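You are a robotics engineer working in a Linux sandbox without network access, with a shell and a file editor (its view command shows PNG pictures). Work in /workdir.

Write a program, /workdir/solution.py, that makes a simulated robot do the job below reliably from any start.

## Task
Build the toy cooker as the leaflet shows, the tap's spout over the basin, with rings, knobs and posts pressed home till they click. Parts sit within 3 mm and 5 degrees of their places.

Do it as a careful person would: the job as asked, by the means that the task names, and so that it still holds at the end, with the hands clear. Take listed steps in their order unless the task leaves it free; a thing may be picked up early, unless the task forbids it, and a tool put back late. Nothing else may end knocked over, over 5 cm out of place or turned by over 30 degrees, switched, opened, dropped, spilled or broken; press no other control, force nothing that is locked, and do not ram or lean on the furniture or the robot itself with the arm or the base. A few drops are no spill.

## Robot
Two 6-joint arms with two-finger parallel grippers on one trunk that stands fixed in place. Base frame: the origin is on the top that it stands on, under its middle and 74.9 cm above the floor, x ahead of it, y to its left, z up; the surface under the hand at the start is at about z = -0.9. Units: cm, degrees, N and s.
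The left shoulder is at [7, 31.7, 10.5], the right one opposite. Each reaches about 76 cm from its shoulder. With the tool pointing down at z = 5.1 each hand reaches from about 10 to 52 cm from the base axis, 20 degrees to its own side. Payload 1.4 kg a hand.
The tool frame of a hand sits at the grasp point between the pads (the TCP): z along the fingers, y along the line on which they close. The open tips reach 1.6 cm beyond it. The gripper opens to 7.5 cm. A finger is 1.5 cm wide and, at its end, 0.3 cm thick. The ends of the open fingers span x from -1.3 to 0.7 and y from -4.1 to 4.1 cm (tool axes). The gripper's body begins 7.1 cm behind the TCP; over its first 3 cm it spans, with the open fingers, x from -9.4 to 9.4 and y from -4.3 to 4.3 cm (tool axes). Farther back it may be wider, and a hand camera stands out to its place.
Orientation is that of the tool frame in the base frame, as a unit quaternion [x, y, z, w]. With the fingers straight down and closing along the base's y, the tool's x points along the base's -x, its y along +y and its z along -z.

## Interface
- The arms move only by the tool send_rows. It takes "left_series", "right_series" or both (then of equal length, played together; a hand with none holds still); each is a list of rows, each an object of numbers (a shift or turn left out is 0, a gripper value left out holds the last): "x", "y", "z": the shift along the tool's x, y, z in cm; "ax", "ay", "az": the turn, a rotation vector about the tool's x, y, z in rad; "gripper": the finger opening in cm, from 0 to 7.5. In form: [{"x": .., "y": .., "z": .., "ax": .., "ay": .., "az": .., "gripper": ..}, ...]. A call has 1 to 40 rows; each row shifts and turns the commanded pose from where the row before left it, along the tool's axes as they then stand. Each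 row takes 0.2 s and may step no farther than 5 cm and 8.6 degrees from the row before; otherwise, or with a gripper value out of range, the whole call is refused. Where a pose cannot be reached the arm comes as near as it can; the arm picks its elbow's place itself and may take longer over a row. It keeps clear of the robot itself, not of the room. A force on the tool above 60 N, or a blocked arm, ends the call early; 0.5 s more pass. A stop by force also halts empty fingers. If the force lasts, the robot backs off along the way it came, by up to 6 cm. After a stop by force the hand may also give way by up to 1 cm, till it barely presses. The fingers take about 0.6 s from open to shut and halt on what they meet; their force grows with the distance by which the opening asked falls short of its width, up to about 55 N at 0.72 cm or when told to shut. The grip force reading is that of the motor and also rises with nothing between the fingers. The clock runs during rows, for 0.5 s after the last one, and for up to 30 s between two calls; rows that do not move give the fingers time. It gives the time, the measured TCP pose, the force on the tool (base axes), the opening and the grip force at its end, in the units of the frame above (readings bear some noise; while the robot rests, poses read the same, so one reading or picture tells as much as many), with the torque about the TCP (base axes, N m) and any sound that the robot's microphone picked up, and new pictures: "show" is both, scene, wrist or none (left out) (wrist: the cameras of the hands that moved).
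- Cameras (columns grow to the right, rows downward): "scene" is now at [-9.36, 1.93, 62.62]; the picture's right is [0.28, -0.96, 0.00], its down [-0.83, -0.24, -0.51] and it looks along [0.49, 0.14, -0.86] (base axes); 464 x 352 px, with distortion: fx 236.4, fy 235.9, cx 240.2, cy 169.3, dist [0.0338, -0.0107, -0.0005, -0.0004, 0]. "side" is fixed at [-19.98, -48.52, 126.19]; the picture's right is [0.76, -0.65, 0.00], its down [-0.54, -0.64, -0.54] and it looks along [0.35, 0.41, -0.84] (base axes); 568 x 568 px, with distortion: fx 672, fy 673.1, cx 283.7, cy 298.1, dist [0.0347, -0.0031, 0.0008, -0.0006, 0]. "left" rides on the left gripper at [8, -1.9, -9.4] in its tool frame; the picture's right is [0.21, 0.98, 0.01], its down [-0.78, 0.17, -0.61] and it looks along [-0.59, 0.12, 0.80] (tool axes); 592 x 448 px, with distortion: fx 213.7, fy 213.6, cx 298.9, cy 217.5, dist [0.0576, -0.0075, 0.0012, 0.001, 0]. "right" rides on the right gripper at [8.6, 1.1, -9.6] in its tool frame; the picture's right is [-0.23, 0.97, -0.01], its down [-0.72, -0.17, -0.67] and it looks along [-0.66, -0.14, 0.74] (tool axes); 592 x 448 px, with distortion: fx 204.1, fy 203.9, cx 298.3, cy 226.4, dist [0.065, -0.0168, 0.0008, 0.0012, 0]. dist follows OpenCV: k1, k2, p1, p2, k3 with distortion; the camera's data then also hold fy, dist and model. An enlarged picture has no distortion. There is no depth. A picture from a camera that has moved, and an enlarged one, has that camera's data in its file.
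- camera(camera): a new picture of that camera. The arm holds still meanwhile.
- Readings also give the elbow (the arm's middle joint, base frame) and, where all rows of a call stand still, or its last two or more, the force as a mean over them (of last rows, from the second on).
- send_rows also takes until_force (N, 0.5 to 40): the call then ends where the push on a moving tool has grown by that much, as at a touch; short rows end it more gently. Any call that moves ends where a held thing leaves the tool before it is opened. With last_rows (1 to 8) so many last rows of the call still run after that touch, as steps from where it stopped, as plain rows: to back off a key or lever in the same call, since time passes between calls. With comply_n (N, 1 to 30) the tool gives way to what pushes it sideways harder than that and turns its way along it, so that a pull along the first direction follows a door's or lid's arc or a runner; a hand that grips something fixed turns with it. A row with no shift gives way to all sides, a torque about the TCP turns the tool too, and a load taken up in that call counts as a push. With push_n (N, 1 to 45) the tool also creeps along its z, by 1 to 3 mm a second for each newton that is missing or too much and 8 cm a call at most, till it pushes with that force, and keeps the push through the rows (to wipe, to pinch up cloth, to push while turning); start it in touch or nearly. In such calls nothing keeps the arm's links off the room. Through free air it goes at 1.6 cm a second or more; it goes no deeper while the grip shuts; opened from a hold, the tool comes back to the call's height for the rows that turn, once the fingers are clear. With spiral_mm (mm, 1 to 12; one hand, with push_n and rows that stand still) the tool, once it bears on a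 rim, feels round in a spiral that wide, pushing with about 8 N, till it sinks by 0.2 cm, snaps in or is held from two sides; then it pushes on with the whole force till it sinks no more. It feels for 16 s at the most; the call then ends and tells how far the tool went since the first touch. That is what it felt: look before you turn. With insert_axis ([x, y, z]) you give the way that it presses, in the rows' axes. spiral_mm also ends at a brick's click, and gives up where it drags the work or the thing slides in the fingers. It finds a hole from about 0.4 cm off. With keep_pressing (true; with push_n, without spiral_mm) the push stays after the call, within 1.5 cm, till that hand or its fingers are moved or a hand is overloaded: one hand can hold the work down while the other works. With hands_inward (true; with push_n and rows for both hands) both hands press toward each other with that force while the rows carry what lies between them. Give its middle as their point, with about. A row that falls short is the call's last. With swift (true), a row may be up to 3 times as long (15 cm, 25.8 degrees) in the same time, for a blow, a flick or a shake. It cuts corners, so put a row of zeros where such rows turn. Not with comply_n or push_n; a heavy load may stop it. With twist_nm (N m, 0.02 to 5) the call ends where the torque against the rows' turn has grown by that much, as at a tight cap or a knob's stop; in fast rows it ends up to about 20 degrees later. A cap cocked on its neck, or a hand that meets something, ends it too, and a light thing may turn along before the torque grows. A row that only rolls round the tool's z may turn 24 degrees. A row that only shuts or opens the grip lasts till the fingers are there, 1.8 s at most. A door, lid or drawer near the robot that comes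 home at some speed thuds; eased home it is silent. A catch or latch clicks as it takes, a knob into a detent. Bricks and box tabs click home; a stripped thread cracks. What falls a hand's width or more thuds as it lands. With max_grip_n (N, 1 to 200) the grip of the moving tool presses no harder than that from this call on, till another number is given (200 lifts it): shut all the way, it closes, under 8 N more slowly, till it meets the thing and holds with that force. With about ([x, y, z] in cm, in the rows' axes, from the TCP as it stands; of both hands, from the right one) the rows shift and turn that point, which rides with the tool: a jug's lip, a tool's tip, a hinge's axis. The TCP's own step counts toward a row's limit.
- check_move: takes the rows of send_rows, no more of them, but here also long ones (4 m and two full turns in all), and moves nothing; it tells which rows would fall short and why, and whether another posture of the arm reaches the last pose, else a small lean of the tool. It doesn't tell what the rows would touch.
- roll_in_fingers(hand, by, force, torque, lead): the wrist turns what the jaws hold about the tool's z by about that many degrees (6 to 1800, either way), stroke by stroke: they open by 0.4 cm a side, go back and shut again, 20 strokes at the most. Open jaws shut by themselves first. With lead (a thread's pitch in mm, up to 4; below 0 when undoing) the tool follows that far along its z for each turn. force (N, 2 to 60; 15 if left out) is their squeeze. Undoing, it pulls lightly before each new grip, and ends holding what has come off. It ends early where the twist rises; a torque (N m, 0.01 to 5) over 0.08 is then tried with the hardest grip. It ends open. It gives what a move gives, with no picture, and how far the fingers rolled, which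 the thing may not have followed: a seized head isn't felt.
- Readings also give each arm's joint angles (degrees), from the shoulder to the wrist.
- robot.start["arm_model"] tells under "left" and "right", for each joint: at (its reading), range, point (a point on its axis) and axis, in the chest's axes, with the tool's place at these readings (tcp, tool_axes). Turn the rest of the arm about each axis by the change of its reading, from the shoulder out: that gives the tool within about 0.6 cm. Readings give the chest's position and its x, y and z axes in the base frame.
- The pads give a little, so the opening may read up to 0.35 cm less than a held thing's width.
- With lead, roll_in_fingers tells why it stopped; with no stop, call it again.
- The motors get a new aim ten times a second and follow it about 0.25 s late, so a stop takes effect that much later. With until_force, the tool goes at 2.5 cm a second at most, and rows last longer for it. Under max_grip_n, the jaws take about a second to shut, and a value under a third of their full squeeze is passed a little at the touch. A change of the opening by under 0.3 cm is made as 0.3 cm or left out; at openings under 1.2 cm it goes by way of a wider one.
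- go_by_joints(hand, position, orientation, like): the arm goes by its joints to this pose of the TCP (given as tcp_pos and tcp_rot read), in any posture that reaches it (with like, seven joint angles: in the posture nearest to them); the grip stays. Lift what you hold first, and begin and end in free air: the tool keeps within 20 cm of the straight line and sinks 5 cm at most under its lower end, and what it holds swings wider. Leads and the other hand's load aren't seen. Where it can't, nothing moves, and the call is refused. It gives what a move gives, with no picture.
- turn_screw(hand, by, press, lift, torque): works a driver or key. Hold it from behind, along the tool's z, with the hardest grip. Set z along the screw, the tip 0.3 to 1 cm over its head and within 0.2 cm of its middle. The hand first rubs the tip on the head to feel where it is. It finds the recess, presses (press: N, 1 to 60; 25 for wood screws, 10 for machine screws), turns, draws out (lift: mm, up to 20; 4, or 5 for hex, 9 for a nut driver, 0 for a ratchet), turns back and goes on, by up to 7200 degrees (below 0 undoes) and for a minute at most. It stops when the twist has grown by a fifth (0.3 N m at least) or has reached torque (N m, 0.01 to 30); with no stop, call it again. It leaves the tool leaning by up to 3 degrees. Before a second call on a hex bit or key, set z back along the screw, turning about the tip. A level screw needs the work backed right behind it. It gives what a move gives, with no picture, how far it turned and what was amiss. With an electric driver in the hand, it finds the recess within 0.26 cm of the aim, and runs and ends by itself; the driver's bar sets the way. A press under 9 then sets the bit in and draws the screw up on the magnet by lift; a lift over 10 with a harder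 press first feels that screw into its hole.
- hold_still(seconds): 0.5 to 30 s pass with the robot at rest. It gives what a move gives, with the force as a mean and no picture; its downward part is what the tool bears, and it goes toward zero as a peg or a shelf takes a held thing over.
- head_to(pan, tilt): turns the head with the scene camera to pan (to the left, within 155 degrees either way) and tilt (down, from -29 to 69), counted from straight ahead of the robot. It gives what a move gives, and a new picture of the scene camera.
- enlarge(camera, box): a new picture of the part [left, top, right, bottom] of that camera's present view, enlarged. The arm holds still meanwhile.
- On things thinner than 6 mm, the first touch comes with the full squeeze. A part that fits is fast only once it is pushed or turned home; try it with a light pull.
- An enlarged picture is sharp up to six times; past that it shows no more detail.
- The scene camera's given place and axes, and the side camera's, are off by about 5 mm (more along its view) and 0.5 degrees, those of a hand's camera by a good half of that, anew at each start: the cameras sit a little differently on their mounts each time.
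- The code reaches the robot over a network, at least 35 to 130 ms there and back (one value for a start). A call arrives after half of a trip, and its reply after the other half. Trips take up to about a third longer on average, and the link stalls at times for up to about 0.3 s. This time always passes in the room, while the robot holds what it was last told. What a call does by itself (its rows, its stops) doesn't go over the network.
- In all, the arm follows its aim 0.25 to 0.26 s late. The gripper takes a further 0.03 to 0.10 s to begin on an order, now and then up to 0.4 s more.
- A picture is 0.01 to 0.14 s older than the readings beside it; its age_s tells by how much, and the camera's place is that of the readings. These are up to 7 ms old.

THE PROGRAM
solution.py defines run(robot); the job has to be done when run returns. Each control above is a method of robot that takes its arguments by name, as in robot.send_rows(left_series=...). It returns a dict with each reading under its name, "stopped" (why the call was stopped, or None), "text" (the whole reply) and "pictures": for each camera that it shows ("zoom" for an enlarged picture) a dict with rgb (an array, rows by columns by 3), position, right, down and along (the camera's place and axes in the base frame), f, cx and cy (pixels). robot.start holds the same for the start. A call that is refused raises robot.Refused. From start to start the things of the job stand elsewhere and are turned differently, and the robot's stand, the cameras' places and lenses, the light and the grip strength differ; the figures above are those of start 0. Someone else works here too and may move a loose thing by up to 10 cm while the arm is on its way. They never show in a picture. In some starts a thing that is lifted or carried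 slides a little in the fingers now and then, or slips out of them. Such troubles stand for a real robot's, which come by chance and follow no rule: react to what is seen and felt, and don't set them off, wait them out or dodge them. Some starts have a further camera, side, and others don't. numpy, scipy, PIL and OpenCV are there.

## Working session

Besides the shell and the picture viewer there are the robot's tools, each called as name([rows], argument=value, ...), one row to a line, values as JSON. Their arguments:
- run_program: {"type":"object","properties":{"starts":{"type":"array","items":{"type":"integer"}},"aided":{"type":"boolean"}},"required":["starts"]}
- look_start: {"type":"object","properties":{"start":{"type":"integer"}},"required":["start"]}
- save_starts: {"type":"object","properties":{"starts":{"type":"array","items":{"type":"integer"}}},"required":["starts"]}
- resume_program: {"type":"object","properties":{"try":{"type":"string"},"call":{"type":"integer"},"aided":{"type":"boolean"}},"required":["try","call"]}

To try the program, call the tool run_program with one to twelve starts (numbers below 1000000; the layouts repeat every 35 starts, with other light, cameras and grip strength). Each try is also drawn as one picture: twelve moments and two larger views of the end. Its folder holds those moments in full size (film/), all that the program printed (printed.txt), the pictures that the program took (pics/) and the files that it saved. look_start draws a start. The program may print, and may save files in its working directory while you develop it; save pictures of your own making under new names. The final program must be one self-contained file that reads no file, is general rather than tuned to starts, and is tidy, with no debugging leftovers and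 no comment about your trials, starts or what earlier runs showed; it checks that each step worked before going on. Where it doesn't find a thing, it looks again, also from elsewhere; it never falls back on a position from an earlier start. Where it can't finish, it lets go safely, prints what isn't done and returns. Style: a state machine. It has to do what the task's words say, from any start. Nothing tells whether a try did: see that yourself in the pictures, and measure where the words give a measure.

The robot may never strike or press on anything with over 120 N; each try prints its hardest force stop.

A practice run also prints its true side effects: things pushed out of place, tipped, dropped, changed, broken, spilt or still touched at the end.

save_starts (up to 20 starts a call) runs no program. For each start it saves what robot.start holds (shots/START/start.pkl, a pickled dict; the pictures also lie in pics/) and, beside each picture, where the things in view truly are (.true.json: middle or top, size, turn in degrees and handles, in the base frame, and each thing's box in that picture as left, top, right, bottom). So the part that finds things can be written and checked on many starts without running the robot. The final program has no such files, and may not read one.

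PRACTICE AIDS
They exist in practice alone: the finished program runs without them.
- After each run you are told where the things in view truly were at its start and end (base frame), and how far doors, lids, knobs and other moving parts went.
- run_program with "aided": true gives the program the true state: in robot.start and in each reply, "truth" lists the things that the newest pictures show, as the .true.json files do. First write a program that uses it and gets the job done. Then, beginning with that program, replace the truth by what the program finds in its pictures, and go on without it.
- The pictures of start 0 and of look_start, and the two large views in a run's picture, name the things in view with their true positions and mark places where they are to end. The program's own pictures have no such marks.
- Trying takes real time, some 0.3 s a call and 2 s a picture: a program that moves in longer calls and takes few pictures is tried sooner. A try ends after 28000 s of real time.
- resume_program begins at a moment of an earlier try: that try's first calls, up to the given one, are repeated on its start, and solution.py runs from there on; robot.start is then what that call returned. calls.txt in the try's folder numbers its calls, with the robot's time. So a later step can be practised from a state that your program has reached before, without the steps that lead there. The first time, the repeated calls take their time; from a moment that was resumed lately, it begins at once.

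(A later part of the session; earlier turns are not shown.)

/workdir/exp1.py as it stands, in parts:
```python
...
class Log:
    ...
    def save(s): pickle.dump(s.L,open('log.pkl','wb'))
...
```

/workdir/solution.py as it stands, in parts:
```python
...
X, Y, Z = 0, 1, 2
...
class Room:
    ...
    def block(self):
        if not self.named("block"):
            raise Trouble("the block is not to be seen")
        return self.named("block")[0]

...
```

run_program(starts=[293,294,295,296,297,298,299,300,301,302,303,304])

```text
start 293: the program ran to its end; ended at 1222 s after 853 calls; force stops 0; side effects: none; picture: runs/045_start293/film.png
truly, at the start (base frame, cm): toy cooker block middle [26.0, 7.8, 3.0], turned 24.0 degrees; toy sink basin middle [11.4, -17.2, 0.4], turned -126.0 degrees; toy tap middle [28.5, 38.3, -0.1], turned 6.0 degrees; tiled back board middle [47.6, 34.5, 4.9], turned 82.0 degrees; red toy plank middle [42.8, -26.8, -0.1], turned -105.0 degrees; toy hob ring middle [49.2, -31.5, -0.2], turned -99.0 degrees; toy hob ring middle [27.9, -33.0, -0.2], turned -144.0 degrees; red toy knob middle [28.9, -22.9, 0.1], turned 105.0 degrees; red toy knob middle [37.4, -23.4, 0.1], turned 3.0 degrees; blue toy knob middle [26.6, -15.8, 0.1], turned 88.0 degrees; grooved post middle [44.2, 43.7, 6.9], turned 82.0 degrees; grooved post middle [41.8, 26.6, 6.9], turned 82.0 degrees; parts rest middle [45.2, 34.8, 0.2], turned -98.0 degrees; leaflet middle [65.8, -6.0, 12.7], turned -93.0 degrees; pencil case middle [65.0, -57.6, 1.9], turned -71.0 degrees
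truly, at the end (base frame, cm): toy cooker block middle [25.4, 4.0, 3.0], turned 82.0 degrees; toy sink basin middle [27.0, 10.9, 5.1], turned -59.0 degrees; toy tap middle [23.8, 11.4, 7.3], turned 81.0 degrees; tiled back board middle [18.5, 5.1, 10.9], turned -98.0 degrees; red toy plank middle [18.5, 5.1, 17.1], turned -99.0 degrees; toy hob ring middle [23.8, -4.7, 6.4], turned -62.0 degrees; toy hob ring middle [24.8, 2.1, 6.4], turned -93.0 degrees; red toy knob middle [30.1, -5.6, 6.7], turned 111.0 degrees; red toy knob middle [31.1, 1.2, 6.7], turned 9.0 degrees; blue toy knob middle [32.4, 10.2, 6.7], turned 96.0 degrees; grooved post middle [16.8, -6.8, 10.6], turned -98.0 degrees; grooved post middle [20.2, 16.9, 10.6], turned 81.0 degrees
The cooker is built.

start 294: the program ran to its end; ended at 1625 s after 1055 calls; force stops 0; side effects: none; picture: runs/045_start294/film.png
truly, at the start (base frame, cm): toy cooker block middle [29.8, 12.3, 3.6], turned 28.0 degrees; toy sink basin middle [35.8, -30.2, 1.1], turned 127.0 degrees; toy tap middle [15.3, 34.7, 0.7], turned 31.0 degrees; tiled back board middle [37.4, 42.1, 5.5], turned 107.0 degrees; red toy plank middle [44.7, -21.8, 0.7], turned 6.0 degrees; toy hob ring middle [13.5, -10.3, 0.6], turned 129.0 degrees; toy hob ring middle [36.6, -8.2, 0.6], turned -24.0 degrees; red toy knob middle [48.1, -5.3, 0.8], turned 132.0 degrees; red toy knob middle [16.7, -28.7, 0.8], turned 69.0 degrees; blue toy knob middle [19.1, -19.1, 0.8], turned -121.0 degrees; grooved post middle [30.6, 48.5, 7.3], turned -75.0 degrees; grooved post middle [35.4, 32.9, 7.3], turned 108.0 degrees; parts rest middle [35.0, 41.3, 0.9], turned -73.0 degrees; leaflet middle [64.6, 15.3, 12.9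], turned -80.0 degrees; pencil case middle [67.2, -33.4, 3.0], turned -34.0 degrees
truly, at the end (base frame, cm): toy cooker block middle [28.8, 12.1, 3.6], turned 100.0 degrees; toy sink basin middle [28.2, 18.8, 5.6], turned -134.0 degrees; toy tap middle [25.2, 18.3, 7.7], turned 100.0 degrees; tiled back board middle [22.3, 10.9, 11.1], turned -80.0 degrees; red toy plank middle [22.3, 10.9, 17.0], turned 100.0 degrees; toy hob ring middle [28.9, 10.1, 6.9], turned 140.0 degrees; toy hob ring middle [30.0, 3.7, 6.9], turned 2.0 degrees; red toy knob middle [36.0, 4.8, 7.1], turned 142.0 degrees; red toy knob middle [34.8, 11.2, 7.1], turned -99.0 degrees; blue toy knob middle [33.3, 19.7, 7.1], turned -66.0 degrees; grooved post middle [24.3, -0.2, 10.9], turned 100.0 degrees; grooved post middle [20.3, 22.1, 10.9], turned 100.0 degrees
nudge: the tap lay out of reach
nudge: the tap lay out of reach
The cooker is built.

start 295: the program ran to its end; ended at 1443 s after 959 calls; force stops 0; side effects: none; picture: runs/045_start295/film.png
truly, at the start (base frame, cm): toy cooker block middle [30.4, 15.6, 3.2], turned -96.0 degrees; toy sink basin middle [14.6, -9.6, 0.7], turned 85.0 degrees; toy tap middle [12.9, 44.8, 0.2], turned -12.0 degrees; tiled back board middle [45.8, 51.9, 5.2], turned 91.0 degrees; red toy plank middle [41.8, -12.2, 0.2], turned -93.0 degrees; toy hob ring middle [9.8, 4.8, 0.1], turned -96.0 degrees; toy hob ring middle [25.7, -33.4, 0.1], turned 76.0 degrees; red toy knob middle [41.6, -28.7, 0.4], turned 96.0 degrees; red toy knob middle [33.8, -6.2, 0.4], turned -63.0 degrees; blue toy knob middle [58.5, -15.7, 0.4], turned -144.0 degrees; grooved post middle [41.0, 60.4, 7.1], turned 91.0 degrees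; grooved post middle [41.3, 43.3, 7.1], turned 92.0 degrees; parts rest middle [43.4, 51.9, 0.5], turned -89.0 degrees; pencil case middle [63.0, -33.7, 2.2], turned -54.0 degrees; leaflet middle [66.8, 17.1, 12.9], turned -102.0 degrees
truly, at the end (base frame, cm): toy cooker block middle [30.4, 20.2, 3.2], turned -168.0 degrees; toy sink basin middle [23.3, 19.4, 5.4], turned 82.0 degrees; toy tap middle [24.0, 16.2, 7.5], turned -168.0 degrees; tiled back board middle [31.7, 13.4, 11.1], turned 12.0 degrees; red toy plank middle [31.7, 13.4, 17.2], turned 12.0 degrees; toy hob ring middle [39.1, 21.7, 6.6], turned -84.0 degrees; toy hob ring middle [32.4, 20.3, 6.6], turned 179.0 degrees; red toy knob middle [37.8, 27.9, 6.9], turned 78.0 degrees; red toy knob middle [31.1, 26.5, 6.9], turned -66.0 degrees; blue toy knob middle [22.2, 24.7, 6.9], turned -73.0 degrees; grooved post middle [43.4, 15.9, 10.9], turned 11.0 degrees; grooved post middle [20.2, 11.0, 10.9], turned 12.0 degrees
take: the red knob has moved
The cooker is built.

start 296: the program ran to its end; ended at 1227 s after 837 calls; force stops 0; side effects: none; picture: runs/045_start296/film.png
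truly, at the start (base frame, cm): toy cooker block middle [30.9, 11.8, 3.6], turned -2.0 degrees; toy sink basin middle [23.2, -15.9, 1.0], turned 134.0 degrees; toy tap middle [58.7, 28.4, 0.6], turned -55.0 degrees; tiled back board middle [41.4, 39.4, 5.5], turned 58.0 degrees; red toy plank middle [32.4, -39.5, 0.5], turned -106.0 degrees; toy hob ring middle [13.8, -8.3, 0.5], turned 37.0 degrees; toy hob ring middle [35.7, -6.4, 0.5], turned 163.0 degrees; red toy knob middle [46.3, -22.7, 0.7], turned -85.0 degrees; red toy knob middle [25.7, -29.5, 0.7], turned -165.0 degrees; blue toy knob middle [32.9, -21.2, 0.7], turned -107.0 degrees; grooved post middle [42.1, 49.1, 7.5], turned 58.0 degrees; grooved post middle [32.9, 34.7, 7.5], turned 61.0 degrees; parts rest middle [39.4, 40.7, 0.8], turned -122.0 degrees; leaflet middle [55.0, 0.1, 12.0], turned -107.0 degrees; pencil case middle [57.2, -59.5, 2.8], turned -92.0 degrees
truly, at the end (base frame, cm): toy cooker block middle [30.9, 11.8, 3.6], turned -2.0 degrees; toy sink basin middle [37.9, 11.0, 5.7], turned 177.0 degrees; toy tap middle [38.0, 14.2, 7.9], turned -1.0 degrees; tiled back board middle [31.1, 18.8, 11.5], turned -1.0 degrees; red toy plank middle [31.0, 18.8, 17.6], turned -1.0 degrees; toy hob ring middle [28.9, 12.2, 7.0], turned 50.0 degrees; toy hob ring middle [22.0, 12.4, 7.0], turned 146.0 degrees; red toy knob middle [28.7, 5.8, 7.3], turned -26.0 degrees; red toy knob middle [21.9, 6.0, 7.3], turned -92.0 degrees; blue toy knob middle [37.8, 5.6, 7.3], turned -64.0 degrees; grooved post middle [42.9, 18.5, 11.2], turned -2.0 degrees; grooved post middle [19.2, 19.1, 11.2], turned -2.0 degrees
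take: the tap is not where it was
The cooker is built.

start 297: the program ran to its end; ended at 1158 s after 795 calls; force stops 0; side effects: none; picture: runs/045_start297/film.png
truly, at the start (base frame, cm): toy cooker block middle [29.0, -17.6, 3.3], turned 174.0 degrees; toy sink basin middle [26.1, -77.1, 0.9], turned -69.0 degrees; toy tap middle [37.7, 0.6, 0.5], turned 95.0 degrees; tiled back board middle [26.9, 7.1, 5.1], turned 108.0 degrees; red toy plank middle [46.0, -56.1, 0.5], turned -85.0 degrees; toy hob ring middle [25.8, -50.8, 0.4], turned -11.0 degrees; toy hob ring middle [52.9, -59.1, 0.4], turned -159.0 degrees; red toy knob middle [44.0, -29.7, 0.6], turned 12.0 degrees; red toy knob middle [22.7, -32.9, 0.6], turned -100.0 degrees; blue toy knob middle [12.3, -57.4, 0.6], turned 39.0 degrees; grooved post middle [20.3, 13.3, 6.9], turned 108.0 degrees; grooved post middle [25.3, -1.8, 6.9], turned 108.0 degrees; ball of twine middle [51.4, 29.4, 3.1], turned -92.0 degrees; leaflet middle [60.1, -23.0, 12.3], turned -69.0 degrees; parts rest middle [24.8, 6.4, 0.7], turned -72.0 degrees
truly, at the end (base frame, cm): toy cooker block middle [29.0, -17.6, 3.3], turned 174.0 degrees; toy sink basin middle [22.5, -16.4, 5.3], turned 41.0 degrees; toy tap middle [22.2, -19.3, 7.3], turned 174.0 degrees; tiled back board middle [28.3, -24.0, 10.6], turned -6.0 degrees; red toy plank middle [28.2, -24.0, 16.3], turned -6.0 degrees; toy hob ring middle [37.1, -18.7, 6.5], turned 58.0 degrees; toy hob ring middle [30.8, -18.1, 6.5], turned -120.0 degrees; red toy knob middle [31.4, -12.2, 6.7], turned 81.0 degrees; red toy knob middle [37.7, -12.9, 6.7], turned -17.0 degrees; blue toy knob middle [23.0, -11.4, 6.7], turned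 -178.0 degrees; grooved post middle [17.3, -22.9, 10.4], turned -6.0 degrees; grooved post middle [39.3, -25.1, 10.4], turned -6.0 degrees
The cooker is built.

start 298: the program ran to its end; ended at 1450 s after 1037 calls; force stops 0; side effects: none; picture: runs/045_start298/film.png
truly, at the start (base frame, cm): toy cooker block middle [24.4, 29.9, 3.7], turned -93.0 degrees; toy sink basin middle [26.8, -6.4, 1.0], turned 24.0 degrees; toy tap middle [50.0, 46.3, 0.6], turned -18.0 degrees; tiled back board middle [29.2, 59.1, 5.8], turned 66.0 degrees; red toy plank middle [39.9, -3.9, 0.5], turned -98.0 degrees; toy hob ring middle [16.2, -4.9, 0.4], turned 112.0 degrees; toy hob ring middle [46.9, 33.8, 0.4], turned -145.0 degrees; red toy knob middle [14.0, -18.4, 0.7], turned 60.0 degrees; red toy knob middle [27.4, 9.5, 0.7], turned 85.0 degrees; blue toy knob middle [17.6, 4.1, 0.7], turned -128.0 degrees; grooved post middle [28.5, 69.3, 7.9], turned 66.0 degrees; grooved post middle [21.0, 52.9, 7.9], turned 66.0 degrees; pencil case middle [63.7, -26.9, 2.7], turned -82.0 degrees; leaflet middle [67.7, 26.1, 13.7], turned -95.0 degrees; parts rest middle [26.8, 60.2, 0.8], turned -114.0 degrees
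truly, at the end (base frame, cm): toy cooker block middle [31.8, 22.6, 3.7], turned -165.0 degrees; toy sink basin middle [24.5, 21.2, 6.0], turned 53.0 degrees; toy tap middle [25.4, 18.0, 8.2], turned -164.0 degrees; tiled back board middle [33.7, 15.5, 12.1], turned 15.0 degrees; red toy plank middle [33.7, 15.5, 18.5], turned 15.0 degrees; toy hob ring middle [33.9, 22.8, 7.3], turned 172.0 degrees; toy hob ring middle [40.9, 24.7, 7.3], turned -159.0 degrees; red toy knob middle [39.1, 31.1, 7.6], turned 136.0 degrees; red toy knob middle [32.2, 29.3, 7.6], turned -176.0 degrees; blue toy knob middle [23.0, 26.8, 7.6], turned -129.0 degrees; grooved post middle [45.8, 18.8, 11.8], turned 15.0 degrees; grooved post middle [21.6, 12.3, 11.8], turned 15.0 degrees
take: the red knob has moved
The cooker is built.

start 299: the program ran to its end; ended at 1196 s after 781 calls; force stops 0; side effects: none; picture: runs/045_start299/film.png
truly, at the start (base frame, cm): toy cooker block middle [25.4, 26.0, 3.3], turned -80.0 degrees; toy sink basin middle [28.4, -4.9, 0.8], turned 161.0 degrees; toy tap middle [42.4, 46.6, 0.4], turned -57.0 degrees; tiled back board middle [22.8, 54.3, 5.2], turned -92.0 degrees; red toy plank middle [42.4, -9.8, 0.3], turned -52.0 degrees; toy hob ring middle [56.6, -3.2, 0.3], turned 107.0 degrees; toy hob ring middle [19.8, 4.3, 0.3], turned 84.0 degrees; red toy knob middle [6.1, 7.1, 0.5], turned 104.0 degrees; red toy knob middle [24.3, -22.9, 0.5], turned 45.0 degrees; blue toy knob middle [18.9, -6.7, 0.5], turned 137.0 degrees; grooved post middle [18.6, 62.8, 7.1], turned 88.0 degrees; grooved post middle [18.0, 46.1, 7.1], turned 88.0 degrees; leaflet middle [61.2, 29.3, 13.5], turned -87.0 degrees; parts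 rest middle [20.5, 54.4, 0.6], turned -92.0 degrees; pencil case middle [71.5, -22.6, 2.5], turned -55.0 degrees
truly, at the end (base frame, cm): toy cooker block middle [33.1, 22.0, 3.3], turned -20.0 degrees; toy sink basin middle [39.4, 19.1, 5.4], turned -159.0 degrees; toy tap middle [40.5, 22.0, 7.5], turned -20.0 degrees; tiled back board middle [35.4, 28.4, 11.0], turned 160.0 degrees; red toy plank middle [35.5, 28.4, 17.0], turned -20.0 degrees; toy hob ring middle [25.1, 25.3, 6.7], turned 73.0 degrees; toy hob ring middle [31.4, 23.0, 6.7], turned 123.0 degrees; red toy knob middle [23.0, 19.4, 6.9], turned -96.0 degrees; red toy knob middle [29.2, 17.1, 6.9], turned 115.0 degrees; blue toy knob middle [37.6, 14.1, 6.9], turned 132.0 degrees; grooved post middle [24.5, 32.4, 10.8], turned -20.0 degrees; grooved post middle [46.3, 24.4, 10.8], turned -20.0 degrees
The cooker is built.

start 300: the program ran to its end; ended at 1340 s after 885 calls; force stops 0; side effects: none; picture: runs/045_start300/film.png
truly, at the start (base frame, cm): toy cooker block middle [23.5, -23.2, 3.5], turned 112.0 degrees; toy sink basin middle [48.0, -9.0, 0.9], turned 7.0 degrees; toy tap middle [38.6, -7.4, 0.5], turned -168.0 degrees; tiled back board middle [26.6, 10.5, 5.5], turned 59.0 degrees; red toy plank middle [49.6, -32.2, 0.4], turned -88.0 degrees; toy hob ring middle [20.3, -51.4, 0.4], turned -133.0 degrees; toy hob ring middle [38.9, -53.1, 0.4], turned -42.0 degrees; red toy knob middle [38.6, -41.9, 0.6], turned 103.0 degrees; red toy knob middle [21.9, -43.2, 0.6], turned -60.0 degrees; blue toy knob middle [13.1, -55.3, 0.6], turned 74.0 degrees; grooved post middle [27.1, 20.3, 7.4], turned 59.0 degrees; grooved post middle [18.2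, 5.5, 7.4], turned 59.0 degrees; parts rest middle [24.5, 11.8, 0.7], turned -121.0 degrees; ball of twine middle [64.4, 36.5, 3.0], turned -95.0 degrees; leaflet middle [63.1, -9.5, 12.3], turned -78.0 degrees
truly, at the end (base frame, cm): toy cooker block middle [31.8, -15.7, 3.5], turned 68.0 degrees; toy sink basin middle [35.0, -9.4, 5.7], turned -106.0 degrees; toy tap middle [32.1, -8.1, 7.8], turned 68.0 degrees; tiled back board middle [25.4, -13.1, 11.4], turned 68.0 degrees; red toy plank middle [25.3, -13.0, 17.6], turned 68.0 degrees; toy hob ring middle [28.1, -23.8, 6.9], turned -50.0 degrees; toy hob ring middle [30.8, -17.4, 6.9], turned 10.0 degrees; red toy knob middle [36.6, -19.9, 7.2], turned 125.0 degrees; red toy knob middle [34.0, -26.2, 7.2], turned -7.0 degrees; blue toy knob middle [40.1, -11.5, 7.2], turned 156.0 degrees; grooved post middle [29.9, -2.0, 11.2], turned 67.0 degrees; grooved post middle [20.8, -24.1, 11.2], turned 67.0 degrees
take: the red knob is not where it was
The cooker is built.

start 301: the program ran to its end; ended at 1155 s after 807 calls; force stops 0; side effects: none; picture: runs/045_start301/film.png
truly, at the start (base frame, cm): toy cooker block middle [27.8, 6.9, 3.2], turned 10.0 degrees; toy sink basin middle [15.8, -20.9, 0.8], turned -52.0 degrees; toy tap middle [28.0, 60.0, 0.3], turned -6.0 degrees; tiled back board middle [30.6, 43.0, 5.0], turned -89.0 degrees; red toy plank middle [44.9, -14.5, 0.3], turned -80.0 degrees; toy hob ring middle [23.0, -33.3, 0.2], turned 158.0 degrees; toy hob ring middle [11.5, -9.4, 0.2], turned 171.0 degrees; red toy knob middle [52.1, -11.0, 0.5], turned -47.0 degrees; red toy knob middle [30.4, -6.2, 0.5], turned 154.0 degrees; blue toy knob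 middle [39.6, -25.9, 0.5], turned 167.0 degrees; grooved post middle [26.1, 50.9, 6.8], turned -89.0 degrees; grooved post middle [26.4, 35.0, 6.8], turned -89.0 degrees; leaflet middle [56.4, 27.2, 12.0], turned -70.0 degrees; parts rest middle [28.3, 43.0, 0.6], turned -89.0 degrees; pencil case middle [71.2, -35.5, 2.4], turned -94.0 degrees
truly, at the end (base frame, cm): toy cooker block middle [27.8, 6.9, 3.2], turned 10.0 degrees; toy sink basin middle [34.4, 7.5, 5.2], turned -132.0 degrees; toy tap middle [33.8, 10.5, 7.1], turned 10.0 degrees; tiled back board middle [26.7, 13.3, 10.5], turned -170.0 degrees; red toy plank middle [26.6, 13.3, 16.2], turned -169.0 degrees; toy hob ring middle [19.7, 5.7, 6.3], turned -120.0 degrees; toy hob ring middle [25.9, 6.9, 6.3], turned -149.0 degrees; red toy knob middle [20.7, -0.1, 6.6], turned 7.0 degrees; red toy knob middle [27.0, 1.1, 6.6], turned 165.0 degrees; blue toy knob middle [35.3, 2.6, 6.6], turned -93.0 degrees; grooved post middle [37.5, 15.3, 10.3], turned -170.0 degrees; grooved post middle [15.8, 11.3, 10.3], turned -170.0 degrees
The cooker is built.

start 302: the program ran to its end; ended at 1134 s after 757 calls; force stops 0; side effects: none; picture: runs/045_start302/film.png
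truly, at the start (base frame, cm): toy cooker block middle [23.5, 4.6, 3.0], turned -78.0 degrees; toy sink basin middle [54.7, -22.4, 0.4], turned -128.0 degrees; toy tap middle [41.6, 16.7, -0.1], turned -161.0 degrees; tiled back board middle [43.5, 37.7, 5.0], turned 92.0 degrees; red toy plank middle [45.6, -17.2, -0.1], turned -79.0 degrees; toy hob ring middle [16.1, -26.3, -0.2], turned -11.0 degrees; toy hob ring middle [41.9, 5.7, -0.2], turned -89.0 degrees; red toy knob middle [38.7, -30.7, 0.1], turned 68.0 degrees; red toy knob middle [3.1, -8.8, 0.1], turned -13.0 degrees; blue toy knob middle [27.5, -29.7, 0.1], turned 68.0 degrees; grooved post middle [38.4, 46.2, 7.0], turned 92.0 degrees; grooved post middle [39.2, 28.7, 7.0], turned 92.0 degrees; parts rest middle [41.0, 37.6, 0.2], turned -88.0 degrees; leaflet middle [62.0, 7.1, 12.3], turned -81.0 degrees; pencil case middle [63.7, -50.0, 2.1], turned -144.0 degrees; ball of twine middle [57.7, 63.4, 2.5], turned -16.0 degrees
truly, at the end (base frame, cm): toy cooker block middle [23.5, 4.6, 3.0], turned -78.0 degrees; toy sink basin middle [24.4, -2.6, 5.2], turned -73.0 degrees; toy tap middle [27.6, -1.9, 7.4], turned -78.0 degrees; tiled back board middle [30.4, 6.0, 11.1], turned -78.0 degrees; red toy plank middle [30.5, 6.0, 17.4], turned -78.0 degrees; toy hob ring middle [23.4, 6.6, 6.5], turned -29.0 degrees; toy hob ring middle [21.9, 13.5, 6.5], turned -106.0 degrees; red toy knob middle [17.0, 5.3, 6.8], turned 95.0 degrees; red toy knob middle [15.6, 12.1, 6.8], turned -2.0 degrees; blue toy knob middle [18.9, -3.8, 6.8], turned 95.0 degrees; grooved post middle [32.9, -5.9, 10.9], turned -77.0 degrees; grooved post middle [27.9, 17.9, 10.9], turned 101.0 degrees
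take: the basin has moved
The cooker is built.

start 303: the program ran to its end; ended at 1179 s after 828 calls; force stops 0; side effects: none; picture: runs/045_start303/film.png
truly, at the start (base frame, cm): toy cooker block middle [38.3, 10.6, 3.5], turned -146.0 degrees; toy sink basin middle [32.8, -14.8, 1.2], turned -89.0 degrees; toy tap middle [33.9, 34.7, 0.8], turned 95.0 degrees; tiled back board middle [54.3, 40.3, 5.4], turned 83.0 degrees; red toy plank middle [42.4, -28.4, 0.7], turned 79.0 degrees; toy hob ring middle [6.8, -11.5, 0.7], turned -27.0 degrees; toy hob ring middle [16.3, -20.2, 0.7], turned 128.0 degrees; red toy knob middle [22.1, -7.0, 0.9], turned -34.0 degrees; red toy knob middle [33.4, -34.3, 0.9], turned -41.0 degrees; blue toy knob middle [41.8, -12.3, 0.9], turned 132.0 degrees; grooved post middle [51.0, 48.7, 7.2], turned 83.0 degrees; grooved post middle [49.1, 32.9, 7.2], turned 82.0 degrees; parts rest middle [52.1, 40.6, 1.0], turned -97.0 degrees; pencil case middle [56.9, -54.7, 2.8], turned -65.0 degrees; leaflet middle [64.8, -3.3, 12.7], turned -96.0 degrees
truly, at the end (base frame, cm): toy cooker block middle [30.0, 10.9, 3.5], turned -175.0 degrees; toy sink basin middle [23.4, 10.9, 5.5], turned -54.0 degrees; toy tap middle [23.7, 8.0, 7.5], turned -174.0 degrees; tiled back board middle [30.6, 4.5, 10.9], turned 5.0 degrees; red toy plank middle [30.6, 4.5, 16.5], turned 5.0 degrees; toy hob ring middle [38.2, 11.4, 6.7], turned -37.0 degrees; toy hob ring middle [31.9, 10.8, 6.7], turned 164.0 degrees; red toy knob middle [37.6, 17.3, 6.9], turned 62.0 degrees; red toy knob middle [31.3, 16.7, 6.9], turned 55.0 degrees; blue toy knob middle [23.0, 15.9, 6.9], turned 139.0 degrees; grooved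 post middle [41.5, 5.6, 10.6], turned 6.0 degrees; grooved post middle [19.6, 3.5, 10.6], turned 6.0 degrees
The cooker is built.

start 304: the program ran to its end; ended at 1378 s after 928 calls; force stops 0; side effects: none; picture: runs/045_start304/film.png
truly, at the start (base frame, cm): toy cooker block middle [34.9, -8.9, 3.0], turned -80.0 degrees; toy sink basin middle [33.6, -42.7, 0.6], turned -11.0 degrees; toy tap middle [11.7, 12.4, 0.2], turned -145.0 degrees; tiled back board middle [36.9, 22.5, 4.9], turned 52.0 degrees; red toy plank middle [49.4, -39.7, 0.2], turned -80.0 degrees; toy hob ring middle [22.2, -25.7, 0.1], turned 161.0 degrees; toy hob ring middle [48.3, -5.3, 0.1], turned 169.0 degrees; red toy knob middle [53.1, -25.8, 0.3], turned 89.0 degrees; red toy knob middle [60.0, -32.1, 0.3], turned 63.0 degrees; blue toy knob middle [22.5, -39.3, 0.3], turned 170.0 degrees; grooved post middle [38.1, 31.7, 6.7], turned 52.0 degrees; grooved post middle [28.3, 19.0, 6.7], turned 52.0 degrees; parts rest middle [34.9, 24.0, 0.4], turned -128.0 degrees; ball of twine middle [68.2, 53.3, 3.1], turned -131.0 degrees; leaflet middle [66.6, -5.1, 12.9], turned -86.0 degrees
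truly, at the end (base frame, cm): toy cooker block middle [23.4, -5.1, 3.0], turned -79.0 degrees; toy sink basin middle [24.1, -11.6, 5.1], turned 60.0 degrees; toy tap middle [27.1, -11.1, 7.1], turned -78.0 degrees; tiled back board middle [29.8, -3.8, 10.5], turned 101.0 degrees; red toy plank middle [29.8, -3.8, 16.2], turned 101.0 degrees; toy hob ring middle [22.0, 3.1, 6.3], turned -83.0 degrees; toy hob ring middle [23.3, -3.2, 6.3], turned -165.0 degrees; red toy knob middle [16.2, 1.9, 6.5], turned 101.0 degrees; red toy knob middle [17.4, -4.4, 6.5], turned 90.0 degrees; blue toy knob middle [19.1, -12.7, 6.5], turned -134.0 degrees; grooved post middle [27.5, 7.1, 10.2], turned -78.0 degrees; grooved post middle [32.0, -14.7, 10.2], turned 101.0 degrees
take: the red knob has moved
The cooker is built.
```

```bash
cd /workdir && cat > /tmp/chk.py <<'E'
import numpy as np
# block(x,y,z,yaw), basin, tap(yaw), board(yaw), plank(yaw), ring, ring, red, red, blue, post(yaw), post(yaw)
D={
293:[(25.4,4.0,3.0,82),(27.0,10.9,5.1),(23.8,11.4,7.3,81),(18.5,5.1,10.9,-98),(18.5,5.1,17.1,-99),(23.8,-4.7,6.4),(24.8,2.1,6.4),(30.1,-5.6,6.7),(31.1,1.2,6.7),(32.4,10.2,6.7),(16.8,-6.8,10.6,-98),(20.2,16.9,10.6,81)],
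294:[(28.8,12.1,3.6,100),(28.2,18.8,5.6),(25.2,18.3,7.7,100),(22.3,10.9,11.1,-80),(22.3,10.9,17.0,100),(28.9,10.1,6.9),(30.0,3.7,6.9),(36.0,4.8,7.1),(34.8,11.2,7.1),(33.3,19.7,7.1),(24.3,-0.2,10.9,100),(20.3,22.1,10.9,100)],
295:[(30.4,20.2,3.2,-168),(23.3,19.4,5.4),(24.0,16.2,7.5,-168),(31.7,13.4,11.1,12),(31.7,13.4,17.2,12),(39.1,21.7,6.6),(32.4,20.3,6.6),(37.8,27.9,6.9),(31.1,26.5,6.9),(22.2,24.7,6.9),(43.4,15.9,10.9,11),(20.2,11.0,10.9,12)],
296:[(30.9,11.8,3.6,-2),(37.9,11.0,5.7),(38.0,14.2,7.9,-1),(31.1,18.8,11.5,-1),(31.0,18.8,17.6,-1),(28.9,12.2,7.0),(22.0,12.4,7.0),(28.7,5.8,7.3),(21.9,6.0,7.3),(37.8,5.6,7.3),(42.9,18.5,11.2,-2),(19.2,19.1,11.2,-2)],
297:[(29.0,-17.6,3.3,174),(22.5,-16.4,5.3),(22.2,-19.3,7.3,174),(28.3,-24.0,10.6,-6),(28.2,-24.0,16.3,-6),(37.1,-18.7,6.5),(30.8,-18.1,6.5),(31.4,-12.2,6.7),(37.7,-12.9,6.7),(23.0,-11.4,6.7),(17.3,-22.9,10.4,-6),(39.3,-25.1,10.4,-6)],
298:[(31.8,22.6,3.7,-165),(24.5,21.2,6.0),(25.4,18.0,8.2,-164),(33.7,15.5,12.1,15),(33.7,15.5,18.5,15),(33.9,22.8,7.3),(40.9,24.7,7.3),(39.1,31.1,7.6),(32.2,29.3,7.6),(23.0,26.8,7.6),(45.8,18.8,11.8,15),(21.6,12.3,11.8,15)],
299:[(33.1,22.0,3.3,-20),(39.4,19.1,5.4),(40.5,22.0,7.5,-20),(35.4,28.4,11.0,160),(35.5,28.4,17.0,-20),(25.1,25.3,6.7),(31.4,23.0,6.7),(23.0,19.4,6.9),(29.2,17.1,6.9),(37.6,14.1,6.9),(24.5,32.4,10.8,-20),(46.3,24.4,10.8,-20)],
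300:[(31.8,-15.7,3.5,68),(35.0,-9.4,5.7),(32.1,-8.1,7.8,68),(25.4,-13.1,11.4,68),(25.3,-13.0,17.6,68),(28.1,-23.8,6.9),(30.8,-17.4,6.9),(36.6,-19.9,7.2),(34.0,-26.2,7.2),(40.1,-11.5,7.2),(29.9,-2.0,11.2,67),(20.8,-24.1,11.2,67)],
301:[(27.8,6.9,3.2,10),(34.4,7.5,5.2),(33.8,10.5,7.1,10),(26.7,13.3,10.5,-170),(26.6,13.3,16.2,-169),(19.7,5.7,6.3),(25.9,6.9,6.3),(20.7,-0.1,6.6),(27.0,1.1,6.6),(35.3,2.6,6.6),(37.5,15.3,10.3,-170),(15.8,11.3,10.3,-170)],
302:[(23.5,4.6,3.0,-78),(24.4,-2.6,5.2),(27.6,-1.9,7.4,-78),(30.4,6.0,11.1,-78),(30.5,6.0,17.4,-78),(23.4,6.6,6.5),(21.9,13.5,6.5),(17.0,5.3,6.8),(15.6,12.1,6.8),(18.9,-3.8,6.8),(32.9,-5.9,10.9,-77),(27.9,17.9,10.9,101)],
303:[(30.0,10.9,3.5,-175),(23.4,10.9,5.5),(23.7,8.0,7.5,-174),(30.6,4.5,10.9,5),(30.6,4.5,16.5,5),(38.2,11.4,6.7),(31.9,10.8,6.7),(37.6,17.3,6.9),(31.3,16.7,6.9),(23.0,15.9,6.9),(41.5,5.6,10.6,6),(19.6,3.5,10.6,6)],
304:[(23.4,-5.1,3.0,-79),(24.1,-11.6,5.1),(27.1,-11.1,7.1,-78),(29.8,-3.8,10.5,101),(29.8,-3.8,16.2,101),(22.0,3.1,6.3),(23.3,-3.2,6.3),(16.2,1.9,6.5),(17.4,-4.4,6.5),(19.1,-12.7,6.5),(27.5,7.1,10.2,-78),(32.0,-14.7,10.2,101)]}
L={};S={};Y={}
for k,r in D.items():
    b=np.array(r[0][:3]);a=np.radians(r[0][3]);R=np.array([[np.cos(a),np.sin(a),0],[-np.sin(a),np.cos(a),0],[0,0,1]])
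    P=np.array([R@(np.array(p[:3])-b) for p in r[1:]])
    for i in (4,6,9):
        if P[i,0]>P[i+1,0]: P[[i,i+1]]=P[[i+1,i]]
    L[k]=P;S[k]=np.linalg.norm(P[10]-P[9])
    Y[k]=max([abs((r[2][3]-r[0][3]+180)%360-180)]+[abs((r[i][3]-r[0][3]+90)%180-90) for i in (3,4,10,11)])
M=np.median([L[k]/S[k] for k in D],0)
print(np.round(M*23,2))
for k in D:
    e=L[k]-M*S[k];print(k,'worst xy %.2f z %.2f cm, yaw %d'%(np.hypot(e[:,0],e[:,1]).max(),abs(e[:,2]).max(),Y[k]))
E
python3 /tmp/chk.py; for s in $(seq 293 304); do echo -n "$s: clicks "; grep -ci "click\|snap" runs/045_start$s/calls.txt | tr '\n' ' '; echo -n " thuds "; grep -ci "thud" runs/045_start$s/calls.txt| tr '\n' ' '; tr '\n' '|' < runs/045_start$s/printed.txt; echo; done; cmp solution.py solution_045.py && echo same; head -3 runs/045_start294/calls.txt | cut -c1-300
```

```text
[[ 6.830e+00 -5.800e-01  2.080e+00]
 [ 6.830e+00  2.510e+00  4.160e+00]
 [ 1.000e-02  6.720e+00  7.640e+00]
 [ 3.000e-02  6.750e+00  1.358e+01]
 [-8.560e+00  2.800e-01  3.310e+00]
 [-1.920e+00  3.100e-01  3.310e+00]
 [-8.520e+00 -5.840e+00  3.560e+00]
 [-1.930e+00 -5.850e+00  3.560e+00]
 [ 6.860e+00 -5.830e+00  3.560e+00]
 [-1.150e+01  6.690e+00  7.420e+00]
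 [ 1.150e+01  6.720e+00  7.420e+00]]
293 worst xy 0.12 z 0.12 cm, yaw 1
294 worst xy 0.11 z 0.05 cm, yaw 0
295 worst xy 0.13 z 0.05 cm, yaw 1
296 worst xy 0.21 z 0.05 cm, yaw 1
297 worst xy 0.10 z 0.06 cm, yaw 0
298 worst xy 0.10 z 0.07 cm, yaw 1
299 worst xy 0.08 z 0.06 cm, yaw 0
300 worst xy 0.14 z 0.04 cm, yaw 1
301 worst xy 0.14 z 0.09 cm, yaw 1
302 worst xy 0.12 z 0.06 cm, yaw 1
303 worst xy 0.13 z 0.09 cm, yaw 1
304 worst xy 0.14 z 0.10 cm, yaw 1
293: clicks 0  thuds 0 The cooker is built.|
294: clicks 0  thuds 0 nudge: the tap lay out of reach|nudge: the tap lay out of reach|The cooker is built.|
295: clicks 0  thuds 0 take: the red knob has moved|The cooker is built.|
296: clicks 0  thuds 0 take: the tap is not where it was|The cooker is built.|
297: clicks 0  thuds 0 The cooker is built.|
298: clicks 0  thuds 0 take: the red knob has moved|The cooker is built.|
299: clicks 0  thuds 0 The cooker is built.|
300: clicks 0  thuds 0 take: the red knob is not where it was|The cooker is built.|
301: clicks 0  thuds 0 The cooker is built.|
302: clicks 0  thuds 0 take: the basin has moved|The cooker is built.|
303: clicks 0  thuds 0 The cooker is built.|
304: clicks 0  thuds 0 take: the red knob has moved|The cooker is built.|
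same
1 3.2 s send_rows
2 5.8 s send_rows
3 10.4 s send_rows
```

View /workdir/runs/045_start294/film.png

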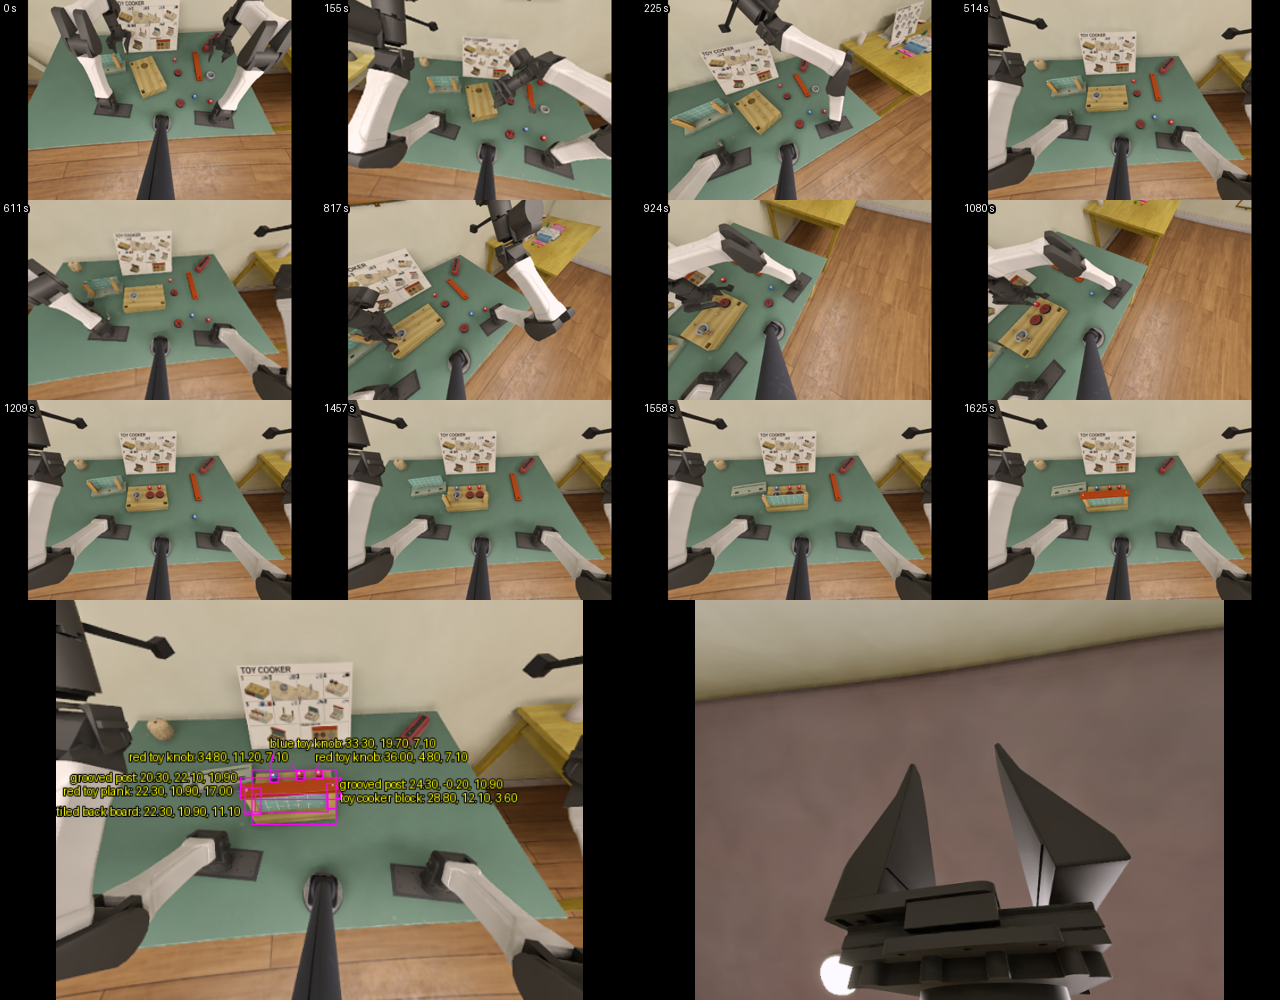

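```bash
cd /workdir; echo ---; grep -n -i "start [0-9]\|run [0-9]\|trial\|debug\|earlier run\|TODO" solution.py | head; echo ---; grep -n "^import\|^from\|print(" solution.py; ls runs/045_start293/film | tail -4; python3 - <<'E'
from PIL import Image
W=Image.new('RGB',(4*400,3*304))
for i,s in enumerate(range(293,305)):
    im=Image.open(f'/workdir/runs/045_start{s}/film.png').crop((56,600,583,1000)).resize((400,304))
    import glob
    f=sorted(glob.glob(f'/workdir/runs/045_start{s}/film/*.png')+glob.glob(f'/workdir/runs/045_start{s}/film/*.jpg'))
    if len(f)>=12: im=Image.open(f[11]).convert('RGB').resize((400,304))
    W.paste(im,(i%4*400,i//4*304))
W.save('/workdir/v/ends045.png')
E
```

```text
---
783:            trials = mean + RANDOM.normal(size=(count * (2 if i == 0 else 1), len(mean))) @ spread
784:            scores = -(trials ** 2).sum(1) / 2
787:                seen = self.seen(picture, thing, trials)
798:            best = trials[np.argsort(-scores)[:count // 16]]
---
5:import copy
6:import itertools
7:import re
8:from collections import Counter, namedtuple
9:from enum import Enum
11:import cv2
12:import numpy as np
13:from scipy import ndimage
14:from scipy.optimize import least_squares
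15:from scipy.spatial import ConvexHull
16:from scipy.spatial.distance import cdist
17:from scipy.spatial.transform import Rotation
2415:                print(f"{self.state.name.lower()}: {str(trouble)[:100]}")
2587:            print("All is in place, but not clicked home: " + ", ".join(silent) if silent else "The cooker is built.")
2687:            print(f"The hands could not be cleared: {trouble}")
2688:        print("Not put in:", ", ".join(name for name, _ in self.steps))
08_937s.png
09_1042s.png
10_1150s.png
11_1222s.png
```

View /workdir/v/ends045.png

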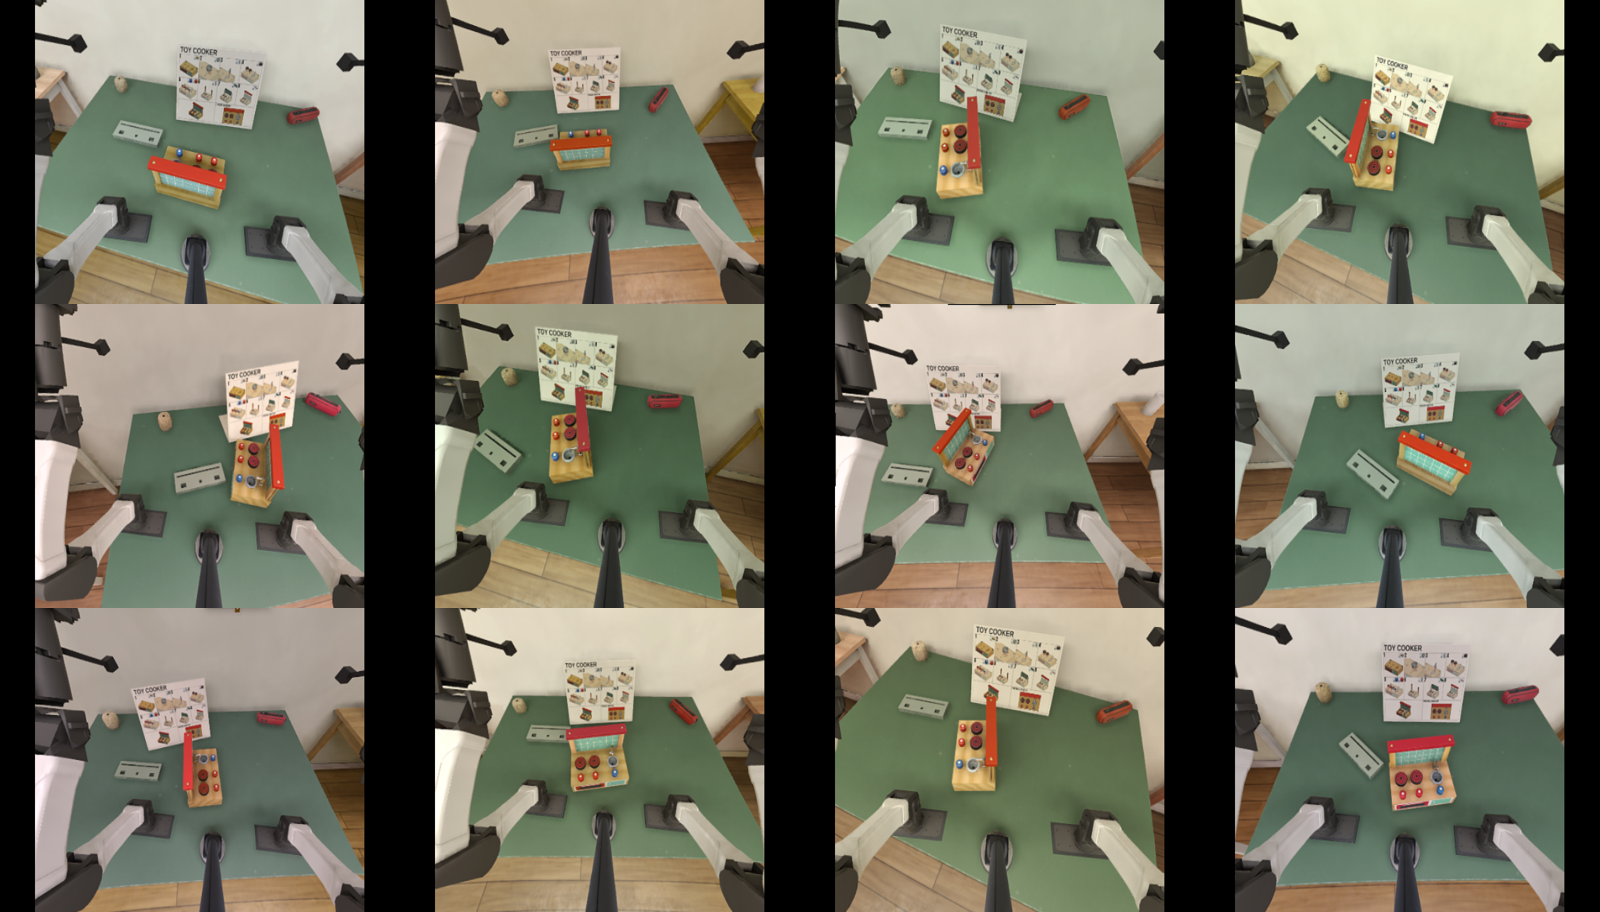

